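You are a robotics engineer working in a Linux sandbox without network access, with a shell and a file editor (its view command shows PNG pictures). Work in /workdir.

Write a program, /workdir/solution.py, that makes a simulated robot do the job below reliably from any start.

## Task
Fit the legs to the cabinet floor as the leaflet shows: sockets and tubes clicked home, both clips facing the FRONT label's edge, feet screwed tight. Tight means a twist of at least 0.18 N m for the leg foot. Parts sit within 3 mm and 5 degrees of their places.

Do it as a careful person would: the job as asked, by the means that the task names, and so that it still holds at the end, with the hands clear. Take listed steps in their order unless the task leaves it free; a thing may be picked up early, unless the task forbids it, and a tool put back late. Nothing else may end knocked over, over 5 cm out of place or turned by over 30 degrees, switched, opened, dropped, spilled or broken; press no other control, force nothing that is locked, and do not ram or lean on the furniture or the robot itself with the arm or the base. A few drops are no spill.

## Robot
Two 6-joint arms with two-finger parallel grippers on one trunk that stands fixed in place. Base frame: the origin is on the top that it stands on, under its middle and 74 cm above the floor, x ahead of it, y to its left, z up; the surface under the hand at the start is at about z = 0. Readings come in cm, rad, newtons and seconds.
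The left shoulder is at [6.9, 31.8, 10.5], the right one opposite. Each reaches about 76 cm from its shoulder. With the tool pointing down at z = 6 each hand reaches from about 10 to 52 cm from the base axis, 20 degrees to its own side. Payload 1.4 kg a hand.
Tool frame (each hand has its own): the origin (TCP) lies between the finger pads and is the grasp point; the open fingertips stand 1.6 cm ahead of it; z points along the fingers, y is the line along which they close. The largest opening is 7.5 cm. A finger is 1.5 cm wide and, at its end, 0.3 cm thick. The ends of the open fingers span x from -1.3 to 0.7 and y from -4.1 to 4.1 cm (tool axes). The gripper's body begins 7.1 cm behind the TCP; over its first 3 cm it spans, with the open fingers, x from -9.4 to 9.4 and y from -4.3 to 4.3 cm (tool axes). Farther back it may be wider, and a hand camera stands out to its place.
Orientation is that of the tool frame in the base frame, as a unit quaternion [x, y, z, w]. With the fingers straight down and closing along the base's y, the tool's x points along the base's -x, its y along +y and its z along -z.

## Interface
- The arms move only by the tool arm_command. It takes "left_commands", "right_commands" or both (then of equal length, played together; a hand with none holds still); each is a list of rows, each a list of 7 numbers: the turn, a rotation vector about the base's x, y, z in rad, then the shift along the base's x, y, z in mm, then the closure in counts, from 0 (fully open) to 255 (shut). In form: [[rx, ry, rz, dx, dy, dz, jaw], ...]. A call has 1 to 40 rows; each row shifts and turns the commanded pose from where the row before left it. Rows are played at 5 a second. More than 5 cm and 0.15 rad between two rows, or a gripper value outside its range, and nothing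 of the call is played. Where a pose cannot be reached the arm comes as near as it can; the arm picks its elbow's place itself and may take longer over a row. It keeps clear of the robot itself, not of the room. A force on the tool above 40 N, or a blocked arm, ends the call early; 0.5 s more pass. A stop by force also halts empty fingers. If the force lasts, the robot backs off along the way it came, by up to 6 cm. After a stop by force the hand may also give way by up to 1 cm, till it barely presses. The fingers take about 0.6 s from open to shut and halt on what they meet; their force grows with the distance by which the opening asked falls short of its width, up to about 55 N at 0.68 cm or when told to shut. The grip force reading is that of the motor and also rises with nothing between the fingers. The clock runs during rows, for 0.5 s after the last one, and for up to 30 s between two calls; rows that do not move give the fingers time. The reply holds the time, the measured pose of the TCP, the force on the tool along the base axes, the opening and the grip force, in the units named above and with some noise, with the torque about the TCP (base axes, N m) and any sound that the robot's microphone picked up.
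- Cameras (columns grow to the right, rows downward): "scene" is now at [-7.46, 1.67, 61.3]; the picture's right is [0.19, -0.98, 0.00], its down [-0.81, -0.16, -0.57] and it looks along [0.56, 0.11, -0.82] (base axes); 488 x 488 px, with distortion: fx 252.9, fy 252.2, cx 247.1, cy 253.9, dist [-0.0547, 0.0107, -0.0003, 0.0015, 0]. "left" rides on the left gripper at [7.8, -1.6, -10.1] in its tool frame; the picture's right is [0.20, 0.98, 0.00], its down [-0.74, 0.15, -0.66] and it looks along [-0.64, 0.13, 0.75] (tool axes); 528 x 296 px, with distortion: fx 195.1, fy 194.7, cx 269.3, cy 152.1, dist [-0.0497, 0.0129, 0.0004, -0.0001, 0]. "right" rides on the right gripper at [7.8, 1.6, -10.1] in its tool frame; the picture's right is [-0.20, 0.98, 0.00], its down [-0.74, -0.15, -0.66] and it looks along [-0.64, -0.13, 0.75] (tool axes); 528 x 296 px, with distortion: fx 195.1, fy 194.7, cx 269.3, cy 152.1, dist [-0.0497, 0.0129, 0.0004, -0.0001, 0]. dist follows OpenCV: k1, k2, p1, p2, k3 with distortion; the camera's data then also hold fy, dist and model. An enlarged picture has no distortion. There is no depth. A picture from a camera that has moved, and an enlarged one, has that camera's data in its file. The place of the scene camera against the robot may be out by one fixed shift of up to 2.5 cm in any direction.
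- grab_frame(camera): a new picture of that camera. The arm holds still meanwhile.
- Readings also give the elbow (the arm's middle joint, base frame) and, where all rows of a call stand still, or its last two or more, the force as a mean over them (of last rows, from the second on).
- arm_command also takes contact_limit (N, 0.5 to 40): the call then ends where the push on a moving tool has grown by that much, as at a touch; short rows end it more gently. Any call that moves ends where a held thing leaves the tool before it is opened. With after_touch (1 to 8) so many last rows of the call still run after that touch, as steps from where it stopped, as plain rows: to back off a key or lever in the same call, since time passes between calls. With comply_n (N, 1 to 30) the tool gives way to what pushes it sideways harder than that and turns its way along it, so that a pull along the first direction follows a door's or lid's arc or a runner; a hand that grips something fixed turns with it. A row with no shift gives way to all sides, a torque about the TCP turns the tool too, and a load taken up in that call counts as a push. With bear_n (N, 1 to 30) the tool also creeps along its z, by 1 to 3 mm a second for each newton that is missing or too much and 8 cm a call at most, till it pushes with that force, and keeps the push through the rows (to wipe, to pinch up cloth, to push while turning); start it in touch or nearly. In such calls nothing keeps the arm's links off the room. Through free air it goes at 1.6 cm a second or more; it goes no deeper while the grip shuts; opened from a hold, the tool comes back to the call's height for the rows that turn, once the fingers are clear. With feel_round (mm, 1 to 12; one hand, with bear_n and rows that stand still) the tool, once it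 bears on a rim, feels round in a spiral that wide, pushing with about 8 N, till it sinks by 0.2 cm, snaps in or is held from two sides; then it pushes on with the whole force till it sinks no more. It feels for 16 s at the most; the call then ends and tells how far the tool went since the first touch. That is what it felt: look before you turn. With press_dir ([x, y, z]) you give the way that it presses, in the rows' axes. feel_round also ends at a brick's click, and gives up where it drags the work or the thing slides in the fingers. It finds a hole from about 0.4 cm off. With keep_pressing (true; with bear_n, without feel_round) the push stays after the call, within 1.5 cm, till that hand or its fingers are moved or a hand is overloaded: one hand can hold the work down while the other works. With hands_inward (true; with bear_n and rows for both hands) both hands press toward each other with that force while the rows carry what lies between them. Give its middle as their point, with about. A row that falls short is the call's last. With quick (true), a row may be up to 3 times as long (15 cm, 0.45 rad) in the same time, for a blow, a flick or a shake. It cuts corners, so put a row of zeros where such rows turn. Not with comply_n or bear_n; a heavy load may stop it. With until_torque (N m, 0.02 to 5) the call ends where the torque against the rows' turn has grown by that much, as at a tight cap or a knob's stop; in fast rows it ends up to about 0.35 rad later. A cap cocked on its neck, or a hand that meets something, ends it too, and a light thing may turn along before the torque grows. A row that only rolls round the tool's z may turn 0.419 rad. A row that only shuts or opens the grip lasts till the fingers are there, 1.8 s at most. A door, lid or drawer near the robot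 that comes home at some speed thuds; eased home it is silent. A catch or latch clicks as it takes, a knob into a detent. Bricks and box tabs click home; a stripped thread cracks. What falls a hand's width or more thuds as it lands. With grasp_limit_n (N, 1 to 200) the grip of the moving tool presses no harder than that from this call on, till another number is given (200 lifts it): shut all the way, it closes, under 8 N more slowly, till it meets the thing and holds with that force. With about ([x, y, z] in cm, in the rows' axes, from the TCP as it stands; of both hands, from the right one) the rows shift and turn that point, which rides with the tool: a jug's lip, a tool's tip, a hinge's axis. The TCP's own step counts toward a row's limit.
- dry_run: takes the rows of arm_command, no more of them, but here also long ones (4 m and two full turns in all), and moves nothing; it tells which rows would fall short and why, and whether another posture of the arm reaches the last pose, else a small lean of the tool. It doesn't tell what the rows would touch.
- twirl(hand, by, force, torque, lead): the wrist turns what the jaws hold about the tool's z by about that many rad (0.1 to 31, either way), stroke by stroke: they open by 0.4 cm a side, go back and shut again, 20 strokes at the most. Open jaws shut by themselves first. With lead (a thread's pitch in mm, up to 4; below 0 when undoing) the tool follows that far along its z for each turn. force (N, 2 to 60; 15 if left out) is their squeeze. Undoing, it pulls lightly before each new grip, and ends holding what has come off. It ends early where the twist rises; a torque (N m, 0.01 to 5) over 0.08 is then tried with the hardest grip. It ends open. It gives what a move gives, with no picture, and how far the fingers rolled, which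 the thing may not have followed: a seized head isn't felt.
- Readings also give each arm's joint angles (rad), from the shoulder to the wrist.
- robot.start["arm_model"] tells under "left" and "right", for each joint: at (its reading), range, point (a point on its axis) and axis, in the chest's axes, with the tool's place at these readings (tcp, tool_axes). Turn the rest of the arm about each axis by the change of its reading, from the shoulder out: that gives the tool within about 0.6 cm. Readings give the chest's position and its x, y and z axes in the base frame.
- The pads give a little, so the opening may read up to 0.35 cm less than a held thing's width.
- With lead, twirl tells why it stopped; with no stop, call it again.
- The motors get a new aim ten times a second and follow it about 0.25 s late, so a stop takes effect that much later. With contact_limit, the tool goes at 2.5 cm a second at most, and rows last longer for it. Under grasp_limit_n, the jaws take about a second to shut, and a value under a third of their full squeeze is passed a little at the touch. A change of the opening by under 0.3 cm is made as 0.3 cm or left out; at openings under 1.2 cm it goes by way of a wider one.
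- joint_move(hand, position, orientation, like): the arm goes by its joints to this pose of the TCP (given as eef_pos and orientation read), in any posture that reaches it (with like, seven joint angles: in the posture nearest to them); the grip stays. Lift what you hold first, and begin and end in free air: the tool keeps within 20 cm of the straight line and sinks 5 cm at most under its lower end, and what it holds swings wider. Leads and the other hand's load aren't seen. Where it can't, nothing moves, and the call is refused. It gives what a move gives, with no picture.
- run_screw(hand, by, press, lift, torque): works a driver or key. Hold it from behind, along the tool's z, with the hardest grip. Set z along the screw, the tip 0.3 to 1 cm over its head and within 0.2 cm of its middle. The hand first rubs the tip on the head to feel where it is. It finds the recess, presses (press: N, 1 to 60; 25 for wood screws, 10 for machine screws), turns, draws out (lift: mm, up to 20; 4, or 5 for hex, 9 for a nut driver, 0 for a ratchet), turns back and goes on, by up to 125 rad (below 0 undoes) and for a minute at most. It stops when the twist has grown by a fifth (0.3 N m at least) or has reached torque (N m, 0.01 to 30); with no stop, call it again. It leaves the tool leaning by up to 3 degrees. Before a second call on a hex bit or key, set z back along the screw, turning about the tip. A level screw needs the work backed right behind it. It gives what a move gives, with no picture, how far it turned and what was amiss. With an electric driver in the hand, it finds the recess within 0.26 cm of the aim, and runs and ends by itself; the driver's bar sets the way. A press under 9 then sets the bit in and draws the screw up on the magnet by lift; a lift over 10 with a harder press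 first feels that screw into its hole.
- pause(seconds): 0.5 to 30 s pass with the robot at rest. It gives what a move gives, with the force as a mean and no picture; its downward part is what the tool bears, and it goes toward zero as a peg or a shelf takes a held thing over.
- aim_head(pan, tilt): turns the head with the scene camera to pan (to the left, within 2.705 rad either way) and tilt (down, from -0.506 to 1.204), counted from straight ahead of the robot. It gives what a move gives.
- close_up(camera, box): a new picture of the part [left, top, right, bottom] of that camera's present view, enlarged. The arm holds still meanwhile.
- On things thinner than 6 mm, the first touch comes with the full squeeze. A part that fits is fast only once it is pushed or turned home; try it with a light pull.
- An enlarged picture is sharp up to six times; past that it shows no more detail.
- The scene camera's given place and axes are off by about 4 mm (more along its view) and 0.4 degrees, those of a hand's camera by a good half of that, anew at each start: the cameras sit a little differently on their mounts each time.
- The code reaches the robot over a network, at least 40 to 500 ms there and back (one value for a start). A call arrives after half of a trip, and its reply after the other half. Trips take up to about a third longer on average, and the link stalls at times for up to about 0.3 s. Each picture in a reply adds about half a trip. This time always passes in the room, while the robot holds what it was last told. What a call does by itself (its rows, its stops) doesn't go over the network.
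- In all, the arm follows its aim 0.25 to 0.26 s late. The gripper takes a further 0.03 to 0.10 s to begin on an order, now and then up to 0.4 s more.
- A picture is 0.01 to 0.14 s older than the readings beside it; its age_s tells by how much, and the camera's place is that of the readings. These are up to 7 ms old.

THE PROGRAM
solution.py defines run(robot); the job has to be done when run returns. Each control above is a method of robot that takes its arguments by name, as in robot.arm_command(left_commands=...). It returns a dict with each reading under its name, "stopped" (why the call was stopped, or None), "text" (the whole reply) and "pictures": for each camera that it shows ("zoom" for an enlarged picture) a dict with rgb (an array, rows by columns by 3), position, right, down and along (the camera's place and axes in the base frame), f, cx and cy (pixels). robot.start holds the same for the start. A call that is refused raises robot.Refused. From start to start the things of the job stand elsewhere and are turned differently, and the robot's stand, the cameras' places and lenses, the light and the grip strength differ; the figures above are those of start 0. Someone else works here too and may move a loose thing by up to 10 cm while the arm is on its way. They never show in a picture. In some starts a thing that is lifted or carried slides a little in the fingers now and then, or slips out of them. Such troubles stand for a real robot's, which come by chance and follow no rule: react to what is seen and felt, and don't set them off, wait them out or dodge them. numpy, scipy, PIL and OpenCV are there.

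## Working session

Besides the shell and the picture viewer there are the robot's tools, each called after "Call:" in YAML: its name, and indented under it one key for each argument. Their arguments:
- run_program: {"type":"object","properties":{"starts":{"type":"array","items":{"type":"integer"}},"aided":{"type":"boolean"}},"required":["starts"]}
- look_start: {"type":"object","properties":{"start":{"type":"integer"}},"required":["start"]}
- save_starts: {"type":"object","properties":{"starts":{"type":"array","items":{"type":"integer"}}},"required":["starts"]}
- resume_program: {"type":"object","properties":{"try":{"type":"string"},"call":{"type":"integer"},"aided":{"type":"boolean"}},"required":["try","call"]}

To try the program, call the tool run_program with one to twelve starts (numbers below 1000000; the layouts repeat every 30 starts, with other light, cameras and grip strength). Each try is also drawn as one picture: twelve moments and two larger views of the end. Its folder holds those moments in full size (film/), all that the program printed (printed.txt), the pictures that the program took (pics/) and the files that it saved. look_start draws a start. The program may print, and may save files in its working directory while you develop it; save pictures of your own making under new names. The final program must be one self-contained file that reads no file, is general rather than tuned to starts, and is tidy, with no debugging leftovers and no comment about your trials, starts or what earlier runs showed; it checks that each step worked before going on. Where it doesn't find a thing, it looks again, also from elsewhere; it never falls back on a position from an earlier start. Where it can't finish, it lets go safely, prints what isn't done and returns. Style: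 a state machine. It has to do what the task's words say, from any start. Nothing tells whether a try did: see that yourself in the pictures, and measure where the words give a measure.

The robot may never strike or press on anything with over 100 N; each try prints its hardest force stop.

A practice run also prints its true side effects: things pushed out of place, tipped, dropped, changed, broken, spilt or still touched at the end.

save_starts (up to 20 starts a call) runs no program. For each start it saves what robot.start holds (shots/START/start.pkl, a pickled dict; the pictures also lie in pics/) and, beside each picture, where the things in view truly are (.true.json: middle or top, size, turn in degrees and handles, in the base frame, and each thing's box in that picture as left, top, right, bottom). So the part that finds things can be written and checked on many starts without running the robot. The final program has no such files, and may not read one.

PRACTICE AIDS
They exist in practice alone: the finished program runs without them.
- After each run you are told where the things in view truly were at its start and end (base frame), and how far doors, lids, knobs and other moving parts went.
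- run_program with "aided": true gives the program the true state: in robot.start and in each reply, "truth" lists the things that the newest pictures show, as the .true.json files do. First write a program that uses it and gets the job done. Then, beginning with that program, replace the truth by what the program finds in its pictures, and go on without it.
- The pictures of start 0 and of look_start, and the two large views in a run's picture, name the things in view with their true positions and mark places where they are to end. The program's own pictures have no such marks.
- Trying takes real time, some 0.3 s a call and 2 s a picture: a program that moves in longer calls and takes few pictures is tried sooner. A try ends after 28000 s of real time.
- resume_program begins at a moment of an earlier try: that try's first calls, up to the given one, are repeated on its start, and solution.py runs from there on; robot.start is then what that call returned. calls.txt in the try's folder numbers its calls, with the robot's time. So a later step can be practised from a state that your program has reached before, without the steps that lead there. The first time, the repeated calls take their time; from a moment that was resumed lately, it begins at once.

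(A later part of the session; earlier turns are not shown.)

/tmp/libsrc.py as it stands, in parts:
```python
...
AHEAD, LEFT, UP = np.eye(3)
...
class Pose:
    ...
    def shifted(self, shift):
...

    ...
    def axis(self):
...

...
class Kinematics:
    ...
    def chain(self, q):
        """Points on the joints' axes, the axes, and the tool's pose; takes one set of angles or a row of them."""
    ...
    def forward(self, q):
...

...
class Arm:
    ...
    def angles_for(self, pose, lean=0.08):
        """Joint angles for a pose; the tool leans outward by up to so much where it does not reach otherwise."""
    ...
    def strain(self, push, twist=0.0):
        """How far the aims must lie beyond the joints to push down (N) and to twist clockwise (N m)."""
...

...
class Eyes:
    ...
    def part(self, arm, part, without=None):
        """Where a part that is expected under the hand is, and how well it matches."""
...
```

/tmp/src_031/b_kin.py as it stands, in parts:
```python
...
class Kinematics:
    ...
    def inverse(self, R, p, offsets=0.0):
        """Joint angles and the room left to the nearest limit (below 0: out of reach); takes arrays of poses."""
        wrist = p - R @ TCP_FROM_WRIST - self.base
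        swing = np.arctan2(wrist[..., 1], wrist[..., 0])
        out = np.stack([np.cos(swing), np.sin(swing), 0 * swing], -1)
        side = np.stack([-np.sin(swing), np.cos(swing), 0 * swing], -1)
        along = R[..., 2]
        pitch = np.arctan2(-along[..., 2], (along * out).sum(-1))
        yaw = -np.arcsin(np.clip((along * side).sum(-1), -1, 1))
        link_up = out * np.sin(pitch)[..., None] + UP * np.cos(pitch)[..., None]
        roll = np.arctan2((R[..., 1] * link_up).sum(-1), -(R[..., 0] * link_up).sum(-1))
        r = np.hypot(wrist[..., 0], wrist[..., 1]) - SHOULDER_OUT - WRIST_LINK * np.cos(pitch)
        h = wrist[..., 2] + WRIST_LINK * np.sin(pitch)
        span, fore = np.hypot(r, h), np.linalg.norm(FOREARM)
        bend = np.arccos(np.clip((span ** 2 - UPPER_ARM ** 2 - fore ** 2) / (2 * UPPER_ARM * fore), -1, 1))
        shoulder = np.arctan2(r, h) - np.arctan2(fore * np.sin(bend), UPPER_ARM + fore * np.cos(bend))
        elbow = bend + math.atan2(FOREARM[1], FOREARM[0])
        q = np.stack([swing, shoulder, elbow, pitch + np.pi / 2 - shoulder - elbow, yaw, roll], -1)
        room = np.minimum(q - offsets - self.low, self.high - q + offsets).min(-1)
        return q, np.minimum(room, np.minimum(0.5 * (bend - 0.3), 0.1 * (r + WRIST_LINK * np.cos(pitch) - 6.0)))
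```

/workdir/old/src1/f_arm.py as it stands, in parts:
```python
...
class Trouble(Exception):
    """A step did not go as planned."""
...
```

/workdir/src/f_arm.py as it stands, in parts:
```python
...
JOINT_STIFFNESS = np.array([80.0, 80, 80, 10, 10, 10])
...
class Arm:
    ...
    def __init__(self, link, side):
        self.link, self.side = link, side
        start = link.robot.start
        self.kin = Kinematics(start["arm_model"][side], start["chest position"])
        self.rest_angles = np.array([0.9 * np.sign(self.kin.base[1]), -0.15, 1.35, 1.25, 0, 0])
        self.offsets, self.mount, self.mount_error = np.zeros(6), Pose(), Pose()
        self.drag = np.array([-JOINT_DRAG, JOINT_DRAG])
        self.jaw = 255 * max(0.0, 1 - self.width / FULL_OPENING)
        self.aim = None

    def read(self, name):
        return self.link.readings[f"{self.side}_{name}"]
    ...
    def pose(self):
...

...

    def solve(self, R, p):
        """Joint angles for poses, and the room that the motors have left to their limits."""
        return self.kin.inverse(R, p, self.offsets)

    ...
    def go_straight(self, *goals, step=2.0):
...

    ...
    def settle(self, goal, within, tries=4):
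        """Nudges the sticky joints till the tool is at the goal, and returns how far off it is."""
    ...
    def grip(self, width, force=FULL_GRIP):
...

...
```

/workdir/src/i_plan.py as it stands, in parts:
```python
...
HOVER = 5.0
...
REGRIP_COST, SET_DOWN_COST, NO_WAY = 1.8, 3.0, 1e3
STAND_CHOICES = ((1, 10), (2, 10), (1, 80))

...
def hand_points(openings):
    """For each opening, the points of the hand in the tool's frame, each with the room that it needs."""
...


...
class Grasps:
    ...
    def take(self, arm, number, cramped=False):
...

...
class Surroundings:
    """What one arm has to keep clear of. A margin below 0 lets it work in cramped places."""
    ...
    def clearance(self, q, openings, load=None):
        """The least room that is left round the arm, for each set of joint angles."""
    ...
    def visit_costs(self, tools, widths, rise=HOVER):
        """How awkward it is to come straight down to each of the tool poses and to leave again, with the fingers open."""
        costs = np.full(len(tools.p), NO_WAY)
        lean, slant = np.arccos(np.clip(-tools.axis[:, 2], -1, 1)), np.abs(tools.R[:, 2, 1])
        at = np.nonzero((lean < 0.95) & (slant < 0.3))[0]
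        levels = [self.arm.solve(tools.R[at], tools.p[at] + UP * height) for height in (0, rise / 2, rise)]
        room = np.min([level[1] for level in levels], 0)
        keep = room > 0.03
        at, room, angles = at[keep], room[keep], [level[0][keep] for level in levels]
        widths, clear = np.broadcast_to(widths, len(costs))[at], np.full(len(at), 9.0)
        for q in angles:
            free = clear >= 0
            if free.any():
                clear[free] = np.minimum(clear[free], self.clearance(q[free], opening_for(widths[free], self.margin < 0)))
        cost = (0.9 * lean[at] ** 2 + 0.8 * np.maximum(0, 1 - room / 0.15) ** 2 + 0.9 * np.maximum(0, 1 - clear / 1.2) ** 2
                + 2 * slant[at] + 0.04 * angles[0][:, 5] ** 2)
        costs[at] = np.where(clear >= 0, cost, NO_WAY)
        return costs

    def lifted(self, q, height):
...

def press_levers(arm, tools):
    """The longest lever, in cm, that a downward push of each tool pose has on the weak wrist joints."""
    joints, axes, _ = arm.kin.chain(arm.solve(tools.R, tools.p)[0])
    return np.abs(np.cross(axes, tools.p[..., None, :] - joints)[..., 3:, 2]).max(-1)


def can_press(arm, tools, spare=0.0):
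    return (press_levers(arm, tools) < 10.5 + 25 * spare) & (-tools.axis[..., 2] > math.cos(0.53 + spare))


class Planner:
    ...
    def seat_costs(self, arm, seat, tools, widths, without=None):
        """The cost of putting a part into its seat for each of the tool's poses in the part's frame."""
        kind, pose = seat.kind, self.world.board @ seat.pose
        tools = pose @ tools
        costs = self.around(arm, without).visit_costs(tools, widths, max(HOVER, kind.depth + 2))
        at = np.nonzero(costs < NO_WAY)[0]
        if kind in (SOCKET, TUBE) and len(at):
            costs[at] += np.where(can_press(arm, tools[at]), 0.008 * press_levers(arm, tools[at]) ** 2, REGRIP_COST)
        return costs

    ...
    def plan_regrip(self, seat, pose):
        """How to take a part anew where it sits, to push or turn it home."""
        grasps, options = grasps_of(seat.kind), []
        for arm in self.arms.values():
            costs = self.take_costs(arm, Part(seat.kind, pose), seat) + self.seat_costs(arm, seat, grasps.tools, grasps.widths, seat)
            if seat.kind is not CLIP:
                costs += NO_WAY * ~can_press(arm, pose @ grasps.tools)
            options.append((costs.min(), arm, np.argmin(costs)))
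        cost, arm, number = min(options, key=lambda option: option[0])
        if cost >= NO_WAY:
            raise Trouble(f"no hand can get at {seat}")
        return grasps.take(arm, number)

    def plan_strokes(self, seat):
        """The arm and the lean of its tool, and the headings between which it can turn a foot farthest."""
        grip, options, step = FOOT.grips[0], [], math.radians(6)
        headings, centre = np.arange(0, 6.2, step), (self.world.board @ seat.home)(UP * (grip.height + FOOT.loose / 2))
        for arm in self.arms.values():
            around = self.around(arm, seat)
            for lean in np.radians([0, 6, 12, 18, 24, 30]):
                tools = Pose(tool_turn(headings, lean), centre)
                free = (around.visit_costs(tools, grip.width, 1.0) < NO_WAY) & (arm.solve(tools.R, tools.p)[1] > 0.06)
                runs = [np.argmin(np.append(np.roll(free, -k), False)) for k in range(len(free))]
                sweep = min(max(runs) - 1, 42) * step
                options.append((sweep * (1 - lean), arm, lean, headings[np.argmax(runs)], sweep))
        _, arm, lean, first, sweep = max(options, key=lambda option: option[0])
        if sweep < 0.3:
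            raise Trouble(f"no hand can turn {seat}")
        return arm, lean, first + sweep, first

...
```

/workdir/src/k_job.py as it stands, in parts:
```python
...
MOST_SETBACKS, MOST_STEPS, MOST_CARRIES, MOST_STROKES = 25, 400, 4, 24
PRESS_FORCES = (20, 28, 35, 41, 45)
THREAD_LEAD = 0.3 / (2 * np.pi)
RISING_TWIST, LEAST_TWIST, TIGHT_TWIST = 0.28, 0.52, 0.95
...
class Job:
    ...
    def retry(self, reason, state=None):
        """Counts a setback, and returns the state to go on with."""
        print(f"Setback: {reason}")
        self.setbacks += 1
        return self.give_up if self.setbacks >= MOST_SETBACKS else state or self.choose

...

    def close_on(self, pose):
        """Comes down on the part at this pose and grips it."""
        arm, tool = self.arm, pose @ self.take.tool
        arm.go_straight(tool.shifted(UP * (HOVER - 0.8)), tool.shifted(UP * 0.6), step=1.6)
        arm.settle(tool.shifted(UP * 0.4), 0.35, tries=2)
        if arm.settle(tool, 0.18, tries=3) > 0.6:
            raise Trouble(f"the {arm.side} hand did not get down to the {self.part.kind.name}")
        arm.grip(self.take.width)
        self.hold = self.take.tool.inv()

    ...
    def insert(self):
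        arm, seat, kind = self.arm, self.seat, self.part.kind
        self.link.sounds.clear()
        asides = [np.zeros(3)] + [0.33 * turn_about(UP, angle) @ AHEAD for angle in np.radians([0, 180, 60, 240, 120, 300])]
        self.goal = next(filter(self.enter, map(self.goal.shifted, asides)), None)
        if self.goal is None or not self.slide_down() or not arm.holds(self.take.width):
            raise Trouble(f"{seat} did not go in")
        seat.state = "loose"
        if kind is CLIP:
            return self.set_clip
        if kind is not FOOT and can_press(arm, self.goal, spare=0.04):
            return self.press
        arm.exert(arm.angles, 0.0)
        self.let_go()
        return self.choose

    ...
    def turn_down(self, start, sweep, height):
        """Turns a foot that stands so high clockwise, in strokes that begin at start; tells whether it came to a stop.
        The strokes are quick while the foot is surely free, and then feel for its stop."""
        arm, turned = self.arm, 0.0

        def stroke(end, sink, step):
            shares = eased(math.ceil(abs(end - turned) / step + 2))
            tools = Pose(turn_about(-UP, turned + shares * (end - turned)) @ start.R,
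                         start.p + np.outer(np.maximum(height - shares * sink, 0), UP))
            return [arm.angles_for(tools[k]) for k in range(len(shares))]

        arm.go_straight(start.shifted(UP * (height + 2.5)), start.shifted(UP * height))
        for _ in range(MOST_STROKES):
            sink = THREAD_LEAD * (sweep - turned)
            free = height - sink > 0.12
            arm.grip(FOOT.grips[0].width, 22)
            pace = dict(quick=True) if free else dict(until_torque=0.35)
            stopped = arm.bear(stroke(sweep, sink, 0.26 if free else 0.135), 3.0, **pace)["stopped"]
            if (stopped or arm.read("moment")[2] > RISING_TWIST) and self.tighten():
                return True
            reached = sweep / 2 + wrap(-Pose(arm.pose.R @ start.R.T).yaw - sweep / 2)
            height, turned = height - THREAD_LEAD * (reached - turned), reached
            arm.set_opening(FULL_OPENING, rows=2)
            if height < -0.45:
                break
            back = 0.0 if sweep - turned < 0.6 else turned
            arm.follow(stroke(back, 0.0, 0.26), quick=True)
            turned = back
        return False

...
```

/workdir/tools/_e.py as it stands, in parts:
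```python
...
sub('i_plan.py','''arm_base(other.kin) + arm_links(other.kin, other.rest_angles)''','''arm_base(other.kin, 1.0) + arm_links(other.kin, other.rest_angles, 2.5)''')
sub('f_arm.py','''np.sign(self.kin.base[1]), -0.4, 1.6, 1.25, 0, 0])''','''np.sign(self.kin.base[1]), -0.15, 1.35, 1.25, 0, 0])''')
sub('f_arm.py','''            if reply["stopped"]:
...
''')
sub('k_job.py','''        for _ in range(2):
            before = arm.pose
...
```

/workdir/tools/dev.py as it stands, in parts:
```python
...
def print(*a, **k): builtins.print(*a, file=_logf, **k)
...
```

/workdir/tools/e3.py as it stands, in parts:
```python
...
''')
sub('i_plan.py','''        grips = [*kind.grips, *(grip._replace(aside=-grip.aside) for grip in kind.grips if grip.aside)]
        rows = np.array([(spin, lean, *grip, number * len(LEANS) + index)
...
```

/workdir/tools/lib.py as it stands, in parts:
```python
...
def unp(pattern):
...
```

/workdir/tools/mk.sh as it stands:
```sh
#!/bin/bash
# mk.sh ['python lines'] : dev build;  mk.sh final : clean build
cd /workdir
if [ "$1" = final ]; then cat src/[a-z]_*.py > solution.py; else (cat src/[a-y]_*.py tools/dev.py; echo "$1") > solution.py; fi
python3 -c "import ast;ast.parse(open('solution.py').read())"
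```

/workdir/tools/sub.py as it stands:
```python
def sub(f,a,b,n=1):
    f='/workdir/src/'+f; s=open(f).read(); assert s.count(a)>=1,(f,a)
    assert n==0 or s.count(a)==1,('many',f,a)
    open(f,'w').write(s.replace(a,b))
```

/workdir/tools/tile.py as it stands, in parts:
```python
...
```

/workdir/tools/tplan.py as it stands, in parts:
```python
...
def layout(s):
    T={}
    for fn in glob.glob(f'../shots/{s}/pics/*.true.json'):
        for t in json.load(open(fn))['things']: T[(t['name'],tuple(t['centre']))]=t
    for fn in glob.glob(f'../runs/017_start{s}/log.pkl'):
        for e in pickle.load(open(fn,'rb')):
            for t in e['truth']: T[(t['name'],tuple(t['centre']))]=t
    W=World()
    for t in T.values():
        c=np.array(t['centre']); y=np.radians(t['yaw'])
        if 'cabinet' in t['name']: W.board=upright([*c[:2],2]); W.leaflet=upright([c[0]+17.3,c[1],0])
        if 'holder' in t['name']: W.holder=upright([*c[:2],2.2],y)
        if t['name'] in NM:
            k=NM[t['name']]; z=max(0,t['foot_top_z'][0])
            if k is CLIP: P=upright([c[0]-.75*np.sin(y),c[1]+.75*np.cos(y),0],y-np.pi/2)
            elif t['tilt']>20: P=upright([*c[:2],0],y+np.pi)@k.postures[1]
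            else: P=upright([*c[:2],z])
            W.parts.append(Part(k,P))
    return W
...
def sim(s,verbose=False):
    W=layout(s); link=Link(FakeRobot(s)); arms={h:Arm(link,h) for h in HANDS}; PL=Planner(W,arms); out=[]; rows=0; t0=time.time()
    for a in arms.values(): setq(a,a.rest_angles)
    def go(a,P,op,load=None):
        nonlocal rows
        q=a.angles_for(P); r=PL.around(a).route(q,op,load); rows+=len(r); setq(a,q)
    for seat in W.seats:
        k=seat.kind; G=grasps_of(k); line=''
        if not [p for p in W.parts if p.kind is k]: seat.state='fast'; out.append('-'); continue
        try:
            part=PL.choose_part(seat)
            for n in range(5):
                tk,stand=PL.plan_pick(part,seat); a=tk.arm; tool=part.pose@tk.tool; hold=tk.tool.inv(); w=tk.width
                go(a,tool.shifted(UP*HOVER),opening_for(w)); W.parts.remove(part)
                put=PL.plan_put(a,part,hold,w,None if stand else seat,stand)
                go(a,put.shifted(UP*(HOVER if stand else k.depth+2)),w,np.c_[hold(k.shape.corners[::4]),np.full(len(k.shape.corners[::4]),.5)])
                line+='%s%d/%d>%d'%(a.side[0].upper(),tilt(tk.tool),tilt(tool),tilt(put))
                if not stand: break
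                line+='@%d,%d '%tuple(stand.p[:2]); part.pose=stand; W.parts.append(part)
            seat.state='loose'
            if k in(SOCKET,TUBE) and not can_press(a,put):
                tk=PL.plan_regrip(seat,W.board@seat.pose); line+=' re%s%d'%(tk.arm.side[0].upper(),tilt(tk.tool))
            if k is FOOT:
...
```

```bash
cd /workdir/tools && cat > e4.py <<'E'
from sub import sub
sub('b_kin.py','''        room = np.minimum(q - offsets - self.low, self.high - q + offsets).min(-1)
''','''        room = np.minimum(q - self.low - np.maximum(offsets, 0), self.high - q + np.minimum(offsets, 0)).min(-1)
''')
sub('b_kin.py','''        """Joint angles and the room left to the nearest limit (below 0: out of reach); takes arrays of poses."""''',
'''        """Joint angles and the room left to the nearest limit (below 0: out of reach); takes arrays of poses.
        The limits hold for the joints and for their motors, which read less by the offsets."""''')
sub('f_arm.py','''        """Joint angles for poses, and the room that the motors have left to their limits."""''','''        """Joint angles for poses, and the room that is left to their limits."""''')
sub('k_job.py','''        arm.go_straight(start.shifted(UP * (height + 2.5)), start.shifted(UP * height))
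''','''        self.come_down(start.shifted(UP * height), 0.4)
''')
sub('k_job.py','''    def close_on(self, pose):
        """Comes down on the part at this pose and grips it."""
        arm, tool = self.arm, pose @ self.take.tool
        arm.go_straight(tool.shifted(UP * (HOVER - 0.8)), tool.shifted(UP * 0.6), step=1.6)
        arm.settle(tool.shifted(UP * 0.4), 0.35, tries=2)
        if arm.settle(tool, 0.18, tries=3) > 0.6:
            raise Trouble(f"the {arm.side} hand did not get down to the {self.part.kind.name}")
        arm.grip(self.take.width)
''','''    def come_down(self, tool, within):
        """Brings the open hand over this pose, and then straight down to it."""
        arm = self.arm
        arm.go_straight(tool.shifted(UP * (HOVER - 0.8)), tool.shifted(UP * 0.6), step=1.6)
        arm.settle(tool.shifted(UP * 0.4), 2 * within, tries=2)
        if arm.settle(tool, within, tries=3) > 0.6:
            raise Trouble(f"the {arm.side} hand did not get down to the {self.seat.kind.name}")

    def close_on(self, pose):
        """Comes down on the part at this pose and grips it."""
        self.come_down(pose @ self.take.tool, 0.18)
        self.arm.grip(self.take.width)
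''')
E
python3 e4.py; cd ..;  tools/mk.sh "
RESUME='032_start17/s0360.pkl'
STOP=lambda j,n: n=='screw'
"
```

```text
(no output)
```

Call:
resume_program:
  try: "032_start17"
  call: 360

```text
start 17: the program ran to its end; ended at 730 s after 47 calls; force stops 0; side effects: none; picture: runs/035_start17/film.png
truly, at the start (base frame, cm): cabinet floor middle [32.0, -19.0, 1.1], turned -90.0 degrees; toe kick clip middle [51.1, 9.0, 0.9], turned -36.0 degrees; toe kick clip middle [44.3, 21.0, 0.9], turned -120.0 degrees; leg socket middle [23.9, 9.7, 1.9], turned -85.0 degrees; leg tube middle [21.2, -48.8, 4.4], turned -92.0 degrees; leg foot middle [55.8, -52.4, 2.3], turned 1.0 degrees; leg socket middle [21.9, 18.3, 1.9], turned -68.0 degrees; leg tube middle [30.3, -45.7, 2.1], turned 80.0 degrees; leg foot middle [15.2, -59.7, 2.3], turned 35.0 degrees; leg socket middle [32.8, 6.8, 1.9], turned -61.0 degrees; leg tube middle [38.8, -45.8, 4.4], turned -62.0 degrees; leg foot middle [22.0, -71.2, 2.3], turned -18.0 degrees; leg socket middle [34.4, 20.4, 1.9], turned 158.0 degrees; leg tube middle [53.9, -44.6, 4.4], turned -90.0 degrees; leg foot middle [39.8, -72.5, 2.3], turned -111.0 degrees; foot holder middle [34.5, -58.5, 1.1], turned -90.0 degrees
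truly, at the end (base frame, cm): cabinet floor middle [32.0, -19.0, 1.1], turned -90.0 degrees; toe kick clip middle [23.7, -4.4, 7.7], turned -90.0 degrees; toe kick clip middle [23.8, -33.5, 7.7], turned -90.0 degrees; leg socket middle [40.0, -33.5, 3.0], turned -161.0 degrees; leg tube middle [40.0, -4.5, 6.8], turned -4.0 degrees; leg foot middle [55.8, -52.4, 2.3], turned 1.0 degrees; leg socket middle [24.5, -4.5, 3.0], turned -56.0 degrees; leg tube middle [40.0, -33.5, 6.8], turned 136.0 degrees; leg foot middle [15.2, -59.7, 2.3], turned 35.0 degrees; leg tube middle [24.5, -33.5, 6.8], turned -63.0 degrees; leg foot middle [22.0, -71.2, 2.3], turned -18.0 degrees; leg socket middle [40.0, -4.5, 3.0], turned 170.0 degrees; leg tube middle [24.5, -4.5, 6.8], turned -18.0 degrees; leg foot middle [40.0, -4.5, 10.9], turned -23.0 degrees; leg leaflet middle [58.5, -19.6, 13.3], turned -87.0 degrees; mailer leaflet middle [81.6, -4.5, 13.3], turned 90.0 degrees
t=728 setbacks 0 fast 11
```

```bash
cd /workdir && cut -c1-200 runs/035_start17/log.txt
```

```text
[360] t=619 SCREW the back left foot
     site m0.73 n1127 [-5.5  5.3  0.9  0.3  0.2 -0.2] (1) f001 o0.88/110
     seated m0.77 n364 [-0.   0.1  9.4 -0.4 -0.   0. ] (3) f002
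     settle [ 0.6 -0.5 -5.4 -0.2  0.5 -0.2]
     settle [ 0.6 -0.5 -1.4 -0.2  0.5 -0.2]
     grip F[7.9, 6.2, 4.5] M[-0.03, 0.03, 0.01] w5.26
     bear (3.0,) [ 0.8 -4.  -4.3 -0.4  1.1 -0.1] F[-5.4, -7.4, 0.6] M[0.64, -0.26, 0.13] w5.24
     grip F[-6.7, -6.8, -0.9] M[0.13, -0.15, -0.06] w5.26
     bear (3.0,) [ 1.2 -4.5  3.4 -0.8 -0.4  0.3] F[-7.3, -8.6, -0.4] M[0.18, 0.02, 0.13] w5.26
     grip F[-3.4, -2.6, 0.4] M[-0.1, 0.02, -0.07] w5.26
     bear (3.0,) [ 1.8 -4.8  2.9 -0.6 -0.2  0.2] F[-8.1, -9.0, -0.8] M[0.37, 0.01, 0.14] w5.26
     grip F[-8.7, -6.4, -0.6] M[0.06, -0.19, -0.09] w5.24
     bear (3.0,) [ 0.8 -4.4  1.9 -0.5  0.   0. ] F[-6.9, -8.6, 0.0] M[0.29, -0.04, 0.14] w5.24
     grip F[-3.6, -4.0, -0.3] M[0.06, -0.03, -0.08] w5.19
     bear (3.0,) [ 1.  -4.2  1.5 -0.4 -0.1  0.1] F[-6.4, -7.8, -0.9] M[0.38, -0.04, 0.16] w5.19
     grip F[-7.1, -5.4, -0.4] M[0.13, -0.16, -0.08] w5.19
     bear (3.0,) [ 1.1 -4.8  0.7 -0.3  0.5  0.1] F[-6.5, -8.1, 0.1] M[0.48, -0.03, 0.13] w5.19
     grip F[-2.7, -3.6, 0.1] M[0.06, -0.07, -0.09] w5.24
     bear (3.0,) [ 0.7 -4.7  0.4 -0.1  0.4  0.2] F[-8.4, -8.5, 0.7] M[0.59, -0.13, 0.13] w5.24
     grip F[-8.9, -7.7, -0.1] M[0.23, -0.31, -0.09] w5.26
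      ~ 396 715.3 arm_command stopped in row 16 (right hand): the torque grew by the amount asked; the commanded pose is now the measured one stopped in row 16 (right hand): the torque grew by the amo
     bear (3.0,) [ 1.1 -3.2  1.3 -0.1  0.3 31.6] F[1.2, 0.3, 0.7] M[0.19, 0.1, -0.29] w5.26
     grip F[-0.5, -0.3, -0.2] M[0.09, 0.0, -0.04] w5.26
     exert (6.0, 0.95) [ 0.8 -1.9 -1.9 -0.2  0.2 -2.4] F[1.3, -0.4, 7.1] M[0.18, 0.08, 0.44] w5.26
     exert (6.0, 0.95) [ 0.1 -0.   0.7  0.2 -0.  -2.2] F[-1.9, -0.6, 5.0] M[0.04, 0.04, 0.45] w5.26
     exert (6.0, 0.95) [-0.1 -0.1 -0.1  0.1  0.  -2.2] F[-2.0, -1.5, 4.4] M[-0.07, 0.0, 0.49] w5.26
     exert (6.0, 0.95) [ 0.2 -0.8 -0.5 -0.   0.1 -0.2] F[0.0, -0.2, 6.7] M[-0.12, -0.02, 0.84] w5.26
     site m0.75 n914 [-0.7 -1.1  0.7  0.1 -0.1 -0.4] (1) f003 o0.92/208
     seated m0.78 n354 [ 0.2  0.  -0.  -0.   0.2 -0. ] (3) f004
END t=728 setbacks 0 cpu 3
```

```bash
cd /workdir && grep -A34 "PICK .* the front right socket" runs/032_start18/log.txt | cut -c1-250 | grep -v "held\|site\|settle"; for s in 2 3 15 17; do echo == $s; grep -A22 "PICK .* the front right socket" runs/032_start$s/log.txt | grep "PICK\|exert\|~" | cut -c1-170 | head -7; done
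```

```text
[126] t=183 PICK right the front right socket at [21.  10.9  1.8] tilt 0 grasp 10 w4.3 tool 10 stand None
     part m0.79 n484 [-3.   2.7  4.7  0.7  0.3 -0. ] (1) f028
     grip F[1.2, 2.1, 5.3] M[-0.13, 0.07, -0.1] w4.18
[132] t=194 CARRY 
[133] t=198 ALIGN 
[137] t=200 INSERT true off [ 0.  1. 34.] thought [-1.2  0.6 16.3] yaw -138.0
     enter True [-0.6  0.2  0.5 -0.1  0.5  0. ] F[-0.6, 0.0, 2.5] M[0.09, 0.06, -0.05] w4.18
[142] t=205 PRESS 
     exert (20,) [-2.   0.2 -1.2  0.2  0.5 -0.2] F[3.1, -0.5, 18.0] M[-0.08, 0.22, 0.02] w4.18
      ~ 144 207.3 arm_command None right hand out of reach, approached as far as the arm can: row 1 (row 1: the arm would meet the robot's body; short by 0.5 cm and 0.017 rad)
     exert (28,) [-2.   0.5 -1.2  0.2  0.5 -0.1] F[1.4, 0.2, 18.3] M[-0.09, 0.19, -0.02] w4.18
      ~ 146 209.2 arm_command None right hand out of reach, approached as far as the arm can: row 2 (row 2: the arm would meet the robot's body; short by 1.8 cm and 0.052 rad)
     exert (35,) [-1.6  0.7 -1.7  0.2  0.6 -0. ] F[1.3, -0.2, 18.4] M[-0.07, 0.14, 0.02] w4.18
      ~ 148 211.0 arm_command None right hand out of reach, approached as far as the arm can: row 2 (row 2: the arm would meet the robot's body; short by 2.9 cm and 0.087 rad)
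     exert (41,) [-1.5  0.7 -1.4  0.1  0.5 -0. ] F[-0.2, 0.4, 17.8] M[-0.03, 0.14, 0.03] w4.18
      ~ 150 212.9 arm_command None right hand out of reach, approached as far as the arm can: row 2 (row 2: the arm would meet the robot's body; short by 3.2 cm and 0.105 rad)
     exert (45,) [-1.4  1.  -1.2  0.1  0.4  0.1] F[1.4, -1.1, 17.8] M[0.01, 0.17, 0.02] w4.18
     exert (0.0,) [-0.6  0.3  0.1  0.1  0.2 -0.1] F[0.4, 0.5, 0.7] M[-0.02, 0.03, -0.01] w4.18
Setback: the front right socket did not click
[154] t=218 REGRIP the front right socket
     seated m0.80 n580 [ 0.1  0.7  0.7 -0.1  0.  -0. ] (3) f032
     grip F[0.2, 0.1, 3.6] M[-0.01, 0.01, -0.06] w4.11
[161] t=228 PRESS 
     exert (20,) [-0.9 -0.9 -2.  -0.2  0.5  0.1] F[-1.1, 0.2, 17.1] M[0.07, 0.15, 0.07] w4.11
      ~ 163 229.9 arm_command None heard: snap
     exert (28,) [-0.4 -0.9 -3.6 -0.3  0.4 -0. ] F[0.5, 0.1, 23.9] M[0.1, 0.31, 0.07] w4.11
     exert (0.0,) [-0.5 -0.1 -2.   0.1  0.2 -0.1] F[1.9, 0.3, 2.0] M[0.09, 0.17, -0.02] w4.11
[166] t=234 PICK right the back left tube at [ 32.5 -44.7   2.1] tilt 84 grasp 44 w3.4 tool 40 stand None
== 2
[132] t=185 PICK right the front right socket at [14.   8.9  1.8] tilt 0 grasp 0 w4.3 tool 0 stand None
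     exert (20,) [-0.1 -0.6 -1.3 -0.4 -0.2  0.1] F[-0.9, 0.6, 18.0] M[0.11, 0.08, 0.0] w4.1
      ~ 150 210.0 arm_command None heard: snap
     exert (28,) [-0.4 -0.5 -2.8 -0.3  0.   0.1] F[-0.3, -1.2, 23.2] M[0.3, 0.08, -0.04] w4.1
     exert (0.0,) [-0.4  0.7 -1.1  0.1 -0.1  0.1] F[0.2, -0.3, -0.5] M[0.1, -0.08, -0.07] w4.1
[153] t=214 PICK right the back left tube at [ 39.5 -44.5   2.1] tilt 84 grasp 75 w3.4 tool 9 stand [ 33.79 -15.81   3.67]
== 3
[134] t=207 PICK right the front right socket at [18.9  8.4  1.8] tilt 0 grasp 0 w4.3 tool 0 stand None
      ~ 135 210.7 arm_command None stops so far: 1
      ~ 137 213.4 arm_command None stops so far: 1
      ~ 138 214.5 arm_command None stops so far: 1
      ~ 139 215.7 arm_command None stops so far: 1
      ~ 140 216.8 arm_command None stops so far: 1
      ~ 141 218.0 arm_command None stops so far: 1
== 15
[146] t=193 PICK right the front right socket at [32.4 10.3  1.8] tilt 0 grasp 20 w4.3 tool 20 stand None
     exert (20,) [-2.2 -0.7 -1.4 -0.2  0.5 -0.1] F[1.2, -0.2, 17.7] M[-0.06, 0.17, 0.01] w4.07
      ~ 169 219.9 arm_command None heard: snap
     exert (28,) [-5.3  0.2 -5.4 -0.1  1.4 -0.1] F[2.2, -3.2, 21.3] M[0.17, 0.55, 0.04] w4.07
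     exert (0.0,) [ 0.4 -0.5 -0.1 -0.1 -0.2 -0.1] F[2.4, -0.3, -0.2] M[0.14, 0.51, 0.08] w4.07
[172] t=224 PICK right the back left tube at [ 46.8 -50.2   4.4] tilt 0 grasp 20 w3.4 tool 20 stand None
== 17
[125] t=222 PICK right the front right socket at [32.4  6.6  1.8] tilt 0 grasp 10 w4.3 tool 10 stand None
     exert (20,) [-1.1 -0.  -0.1  0.1  0.4 -0.1] F[0.9, -0.8, 16.8] M[0.17, 0.25, 0.05] w4.18
      ~ 148 257.3 arm_command None heard: snap
     exert (28,) [-3.4  0.6 -3.3  0.3  0.9 -0.2] F[0.3, -0.2, 22.9] M[0.18, 0.51, 0.05] w4.18
     exert (0.0,) [0.5 1.  0.1 0.3 0.1 0. ] F[1.8, -1.4, -0.3] M[-0.05, 0.23, 0.06] w4.18
[151] t=262 PICK right the back left tube at [ 19.1 -48.5   4.4] tilt 0 grasp 10 w3.4 tool 10 stand None
```

```bash
cd /workdir/tools && cat > t17.py <<'E'
from lib import *
for f in ('032_start18/s0142.pkl','032_start18/s0161.pkl'):
    name,job=unp(f); a=job.arm; q=a.angles_for(job.goal); print(name,q,a.offsets,job.goal.p,job.goal.axis)
    S=Surroundings(a,[],floor=-99)
    for F in (0,20,28,35,45):
        aim=q-a.offsets+a.strain(F); P=a.kin.forward(aim)
        joints,_,tools=a.kin.chain(aim[None]); hand=hand_points(np.array([4.2])); pts=tools(hand[...,:3])[0]
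        base=joints[0,0]; sh,el=joints[0,1],joints[0,2]
        cam=P([8.2,0,-10.5])
        print(F,aim,P.p,'clear',S.clearance(aim[None],4.2),'cam',cam,'cam-base r',np.linalg.norm((cam-base)[:2]).round(1))
E
python3 t17.py; grep -h "would meet" ../runs/0*/log.txt | cut -c1-200 | head -20
```

```text
press [-0.156 -0.313  2.381  0.911 -0.063 -0.423] [ 0.013 -0.006  0.01   0.028  0.021 -0.028] [ 23.872 -33.563   4.784] [ 0.169  0.038 -0.985]
0 [-0.169 -0.307  2.371  0.884 -0.085 -0.396] [ 24.799 -33.493   4.939] clear [1.409] cam [ 14.858 -35.894  13.478] cam-base r 10.6
20 [-0.169 -0.267  2.431  0.879 -0.1   -0.395] [ 22.805 -32.885   2.862] clear [-0.027] cam [ 13.687 -35.581  12.193] cam-base r 9.5
28 [-0.169 -0.251  2.455  0.876 -0.107 -0.395] [ 21.947 -32.631   2.106] clear [-0.6] cam [ 13.176 -35.449  11.73 ] cam-base r 9.0
35 [-0.169 -0.237  2.476  0.875 -0.112 -0.394] [ 21.17  -32.404   1.482] clear [-1.094] cam [ 12.711 -35.329  11.35 ] cam-base r 8.6
45 [-0.169 -0.217  2.506  0.872 -0.12  -0.394] [ 20.02  -32.074   0.652] clear [-1.78] cam [ 12.02  -35.154  10.85 ] cam-base r 7.9
press [-0.35  -0.171  2.295  1.024  0.017  0.695] [ 0.013 -0.006  0.01   0.028  0.021 -0.028] [ 23.744 -33.775   4.713] [-0.012 -0.014 -1.   ]
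0 [-0.363 -0.166  2.285  0.997 -0.004  0.723] [ 24.82  -33.962   4.806] clear [5.721] cam [ 20.731 -26.652  15.166] cam-base r 15.1
20 [-0.363 -0.126  2.336  0.923  0.045  0.725] [ 24.387 -34.673   2.74 ] clear [5.256] cam [ 20.663 -26.939  12.928] cam-base r 15.0
28 [-0.363 -0.11   2.356  0.894  0.065  0.726] [ 24.164 -34.94    1.936] clear [5.06] cam [ 20.582 -27.039  12.047] cam-base r 14.9
35 [-0.363 -0.096  2.374  0.868  0.082  0.727] [ 23.946 -35.166   1.246] clear [4.884] cam [ 20.486 -27.12   11.285] cam-base r 14.8
45 [-0.363 -0.076  2.399  0.831  0.107  0.728] [ 23.597 -35.475   0.28 ] clear [4.659] cam [ 20.31  -27.226  10.211] cam-base r 14.6
      ~ 338 572.4 arm_command None right hand out of reach, approached as far as the arm can: row 1 (row 1: the arm would meet the robot's body; short by 0.3 cm and 0.0 rad)
      ~ 372 618.3 arm_command None left hand out of reach, approached as far as the arm can: row 20 (row 20: the arm would meet the other arm; short by 0.9 cm and 0.0 rad)
      ~ 374 620.2 arm_command None left hand out of reach, approached as far as the arm can: row 2 (row 2: the arm would meet the other arm; short by 0.6 cm and 0.0 rad)
      ~ 381 628.8 arm_command None left hand out of reach, approached as far as the arm can: row 3 (row 3: the arm would meet the other arm; short by 0.6 cm and 0.0 rad)
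      ~ 144 207.3 arm_command None right hand out of reach, approached as far as the arm can: row 1 (row 1: the arm would meet the robot's body; short by 0.5 cm and 0.017 rad)
      ~ 146 209.2 arm_command None right hand out of reach, approached as far as the arm can: row 2 (row 2: the arm would meet the robot's body; short by 1.8 cm and 0.052 rad)
      ~ 148 211.0 arm_command None right hand out of reach, approached as far as the arm can: row 2 (row 2: the arm would meet the robot's body; short by 2.9 cm and 0.087 rad)
      ~ 150 212.9 arm_command None right hand out of reach, approached as far as the arm can: row 2 (row 2: the arm would meet the robot's body; short by 3.2 cm and 0.105 rad)
```

```bash
cd /workdir/tools && cat > e5.py <<'E'
from sub import sub
sub('i_plan.py','''def press_levers(arm, tools):
    """The longest lever, in cm, that a downward push of each tool pose has on the weak wrist joints."""
    joints, axes, _ = arm.kin.chain(arm.solve(tools.R, tools.p)[0])
    return np.abs(np.cross(axes, tools.p[..., None, :] - joints)[..., 3:, 2]).max(-1)


def can_press(arm, tools, spare=0.0):
    return (press_levers(arm, tools) < 10.5 + 25 * spare) & (-tools.axis[..., 2] > math.cos(0.53 + spare))
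''','''def press_costs(arm, tools, spare=0.0):
    """How awkward it is to push down hard from each tool pose. The push must have a short lever on the weak wrist joints,
    and the aim that it takes must keep the hand off the arm's own base."""
    q = arm.solve(tools.R, tools.p)[0]
    joints, axes, _ = arm.kin.chain(q)
    levers = np.cross(axes, tools.p[:, None] - joints)[..., 2]
    strained = q - arm.offsets - levers * PRESS_FORCES[-1] / 100 / JOINT_STIFFNESS
    longest, clear = np.abs(levers[:, 3:]).max(1), Surroundings(arm, [], floor=-np.inf).clearance(strained, 4.0)
    able = (longest < 10.5 + 25 * spare) & (-tools.axis[:, 2] > math.cos(0.53 + spare)) & (clear > 0.5 - 25 * spare)
    return np.where(able, 0.008 * longest ** 2, NO_WAY)
''')
sub('i_plan.py','''            costs[at] += np.where(can_press(arm, tools[at]), 0.008 * press_levers(arm, tools[at]) ** 2, REGRIP_COST)
''','''            costs[at] += np.minimum(press_costs(arm, tools[at]), REGRIP_COST)
''')
sub('i_plan.py','''                costs += NO_WAY * ~can_press(arm, pose @ grasps.tools)
''','''                costs += NO_WAY * (press_costs(arm, pose @ grasps.tools) >= NO_WAY)
''')
sub('k_job.py','''can_press(arm, self.goal, spare=0.04):''','''press_costs(arm, self.goal[None], spare=0.04)[0] < NO_WAY:''')
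sub('k_job.py','''PRESS_FORCES = (20, 28, 35, 41, 45)
''','')
sub('i_plan.py','''STAND_CHOICES =''','''PRESS_FORCES = (20, 28, 35, 41, 45)
STAND_CHOICES =''')
sub('f_arm.py','''        self.aim = None

    def read(''','''        self.aim, self.mishaps = None, []

    def read(''')
sub('f_arm.py','''    def solve(self, R, p):''','''    def misgivings(self, tools):
        """For each tool pose, about how often a step has failed in a pose like it."""
        count = np.zeros(len(tools.p))
        for mishap in self.mishaps:
            apart, turned = np.linalg.norm(tools.p - mishap.p, axis=1), np.linalg.norm(tools.R - mishap.R, axis=(1, 2))
            count += np.exp(-(apart / 9) ** 4 - (turned / 0.4) ** 2)
        return count

    def solve(self, R, p):''')
sub('i_plan.py','''        costs[at] = np.where(clear >= 0, cost, NO_WAY)
        return costs
''','''        costs[at] = np.where(clear >= 0, cost, NO_WAY)
        return costs + self.arm.misgivings(tools)
''')
sub('i_plan.py','''                options.append((sweep * (1 - lean), arm, lean, headings[np.argmax(runs)], sweep))''',
'''                merit = sweep * (1 - lean) * 0.7 ** arm.misgivings(tools).max()
                options.append((merit, arm, lean, headings[np.argmax(runs)], sweep))''')
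sub('k_job.py','''        """Counts a setback, and returns the state to go on with."""
        print(f"Setback: {reason}")
        self.setbacks += 1
''','''        """Notes a setback and the pose that it came in, and returns the state to go on with."""
        print(f"Setback: {reason}")
        self.setbacks += 1
        if self.arm:
            self.arm.mishaps.append(self.arm.pose)
''')
E
python3 e5.py; sed -i "s/if k in(SOCKET,TUBE) and not can_press(a,put):/if k in(SOCKET,TUBE) and press_costs(a,put[None])[0]>=NO_WAY:/; s/W.leaflet=upright(\[c\[0\]+17.3,c\[1\],0\])/W.leaflet=upright([c[0]+18.5,c[1],0])/" tplan.py; time python3 tplan.py 0 1 2 3 4 5 6 7 8 9 > /tmp/p1.txt &  time python3 tplan.py 10 11 12 13 14 15 16 17 18 19 > /tmp/p2.txt; wait; cat /tmp/p1.txt /tmp/p2.txt | grep -c . ; grep -h -B4 '!!' /tmp/p1.txt /tmp/p2.txt; cat /tmp/p1.txt /tmp/p2.txt | grep -o " re[LR]" | sort | uniq -c; sed -n 5,30p /tmp/p1.txt
```

```text
108
      5  reL
     14  reR
0 [32. 21.] 19s rows 462
     L0/0>0 | L0/0>0 | L10/10>10 | L0/0>0
     L20/20>20 | L20/20>20 | R36/50>36 reL10 | R20/20>20
     L20/20>20 | L28/28>28@18,48 L0/0>0
     L44/44>44 sL0:4.1 | L10/10>10 sL0:4.3 | R36/36>36 sL12:2.5 | R20/20>20 sL0:4.2
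1 [ 32. -19.] 18s rows 430
     L20/20>20 | L0/0>0 | R10/10>10 | R10/10>10
     R20/20>20 | R10/10>10 | R10/10>10 | R10/10>10
     L20/20>20 | L0/0>0@18,12 R10/10>10
     R36/36>36 sR18:2.5 | R10/10>10 sR0:4.2 | R28/28>28 sR0:4.2 | R10/10>10 sR0:4.3
2 [ 32. -19.] 26s rows 466
     L20/20>20 | L0/0>0 | R10/10>10 | R0/0>0
     R75/9>9@33,-15 R44/40>44 reR20 | R10/10>10 | R10/10>10 | R20/20>20
     L10/10>10 | L0/0>0@24,12 R10/10>10
     R44/44>44 sR18:2.5 | R10/10>10 sR0:4.2 | R44/44>44 sR0:4.2 | R10/10>10 sR0:4.3
3 [ 32. -19.] 26s rows 516
     L20/20>20 | L0/0>0 | R10/10>10 | R0/0>0
     R105/21>21@14,9 L44/40>44 reR20 | R10/10>10 | R10/10>10 | R10/10>10
     L10/10>10 | L0/0>0@18,12 R10/10>10
     R44/44>44 sR18:2.5 | R10/10>10 sR0:4.2 | R28/28>28 sR0:4.2 | R10/10>10 sR0:4.3
4 [ 32. -19.] 36s rows 511
     L20/20>20 | L0/0>0 | R10/10>10 | R20/20>20
     R90/6>6@14,9 L44/40>44 reR20 | R10/10>10 | R10/10>10 | R105/21>21@30,-28 R52/32>52 reR10
     L20/20>20 | L0/0>0@24,12 R10/10>10
     R36/36>36 sR18:2.5 | R10/10>10 sR0:4.2 | R28/28>28 sR0:4.2 | R10/10>10 sR0:4.3
5 [ 32. -19.] 29s rows 498
real	3m21.035s
user	3m16.146s
sys	0m0.397s

real	3m37.077s
user	3m51.198s
sys	0m0.294s
```

```bash
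cd /workdir && tools/mk.sh ""
```

```text
(no output)
```

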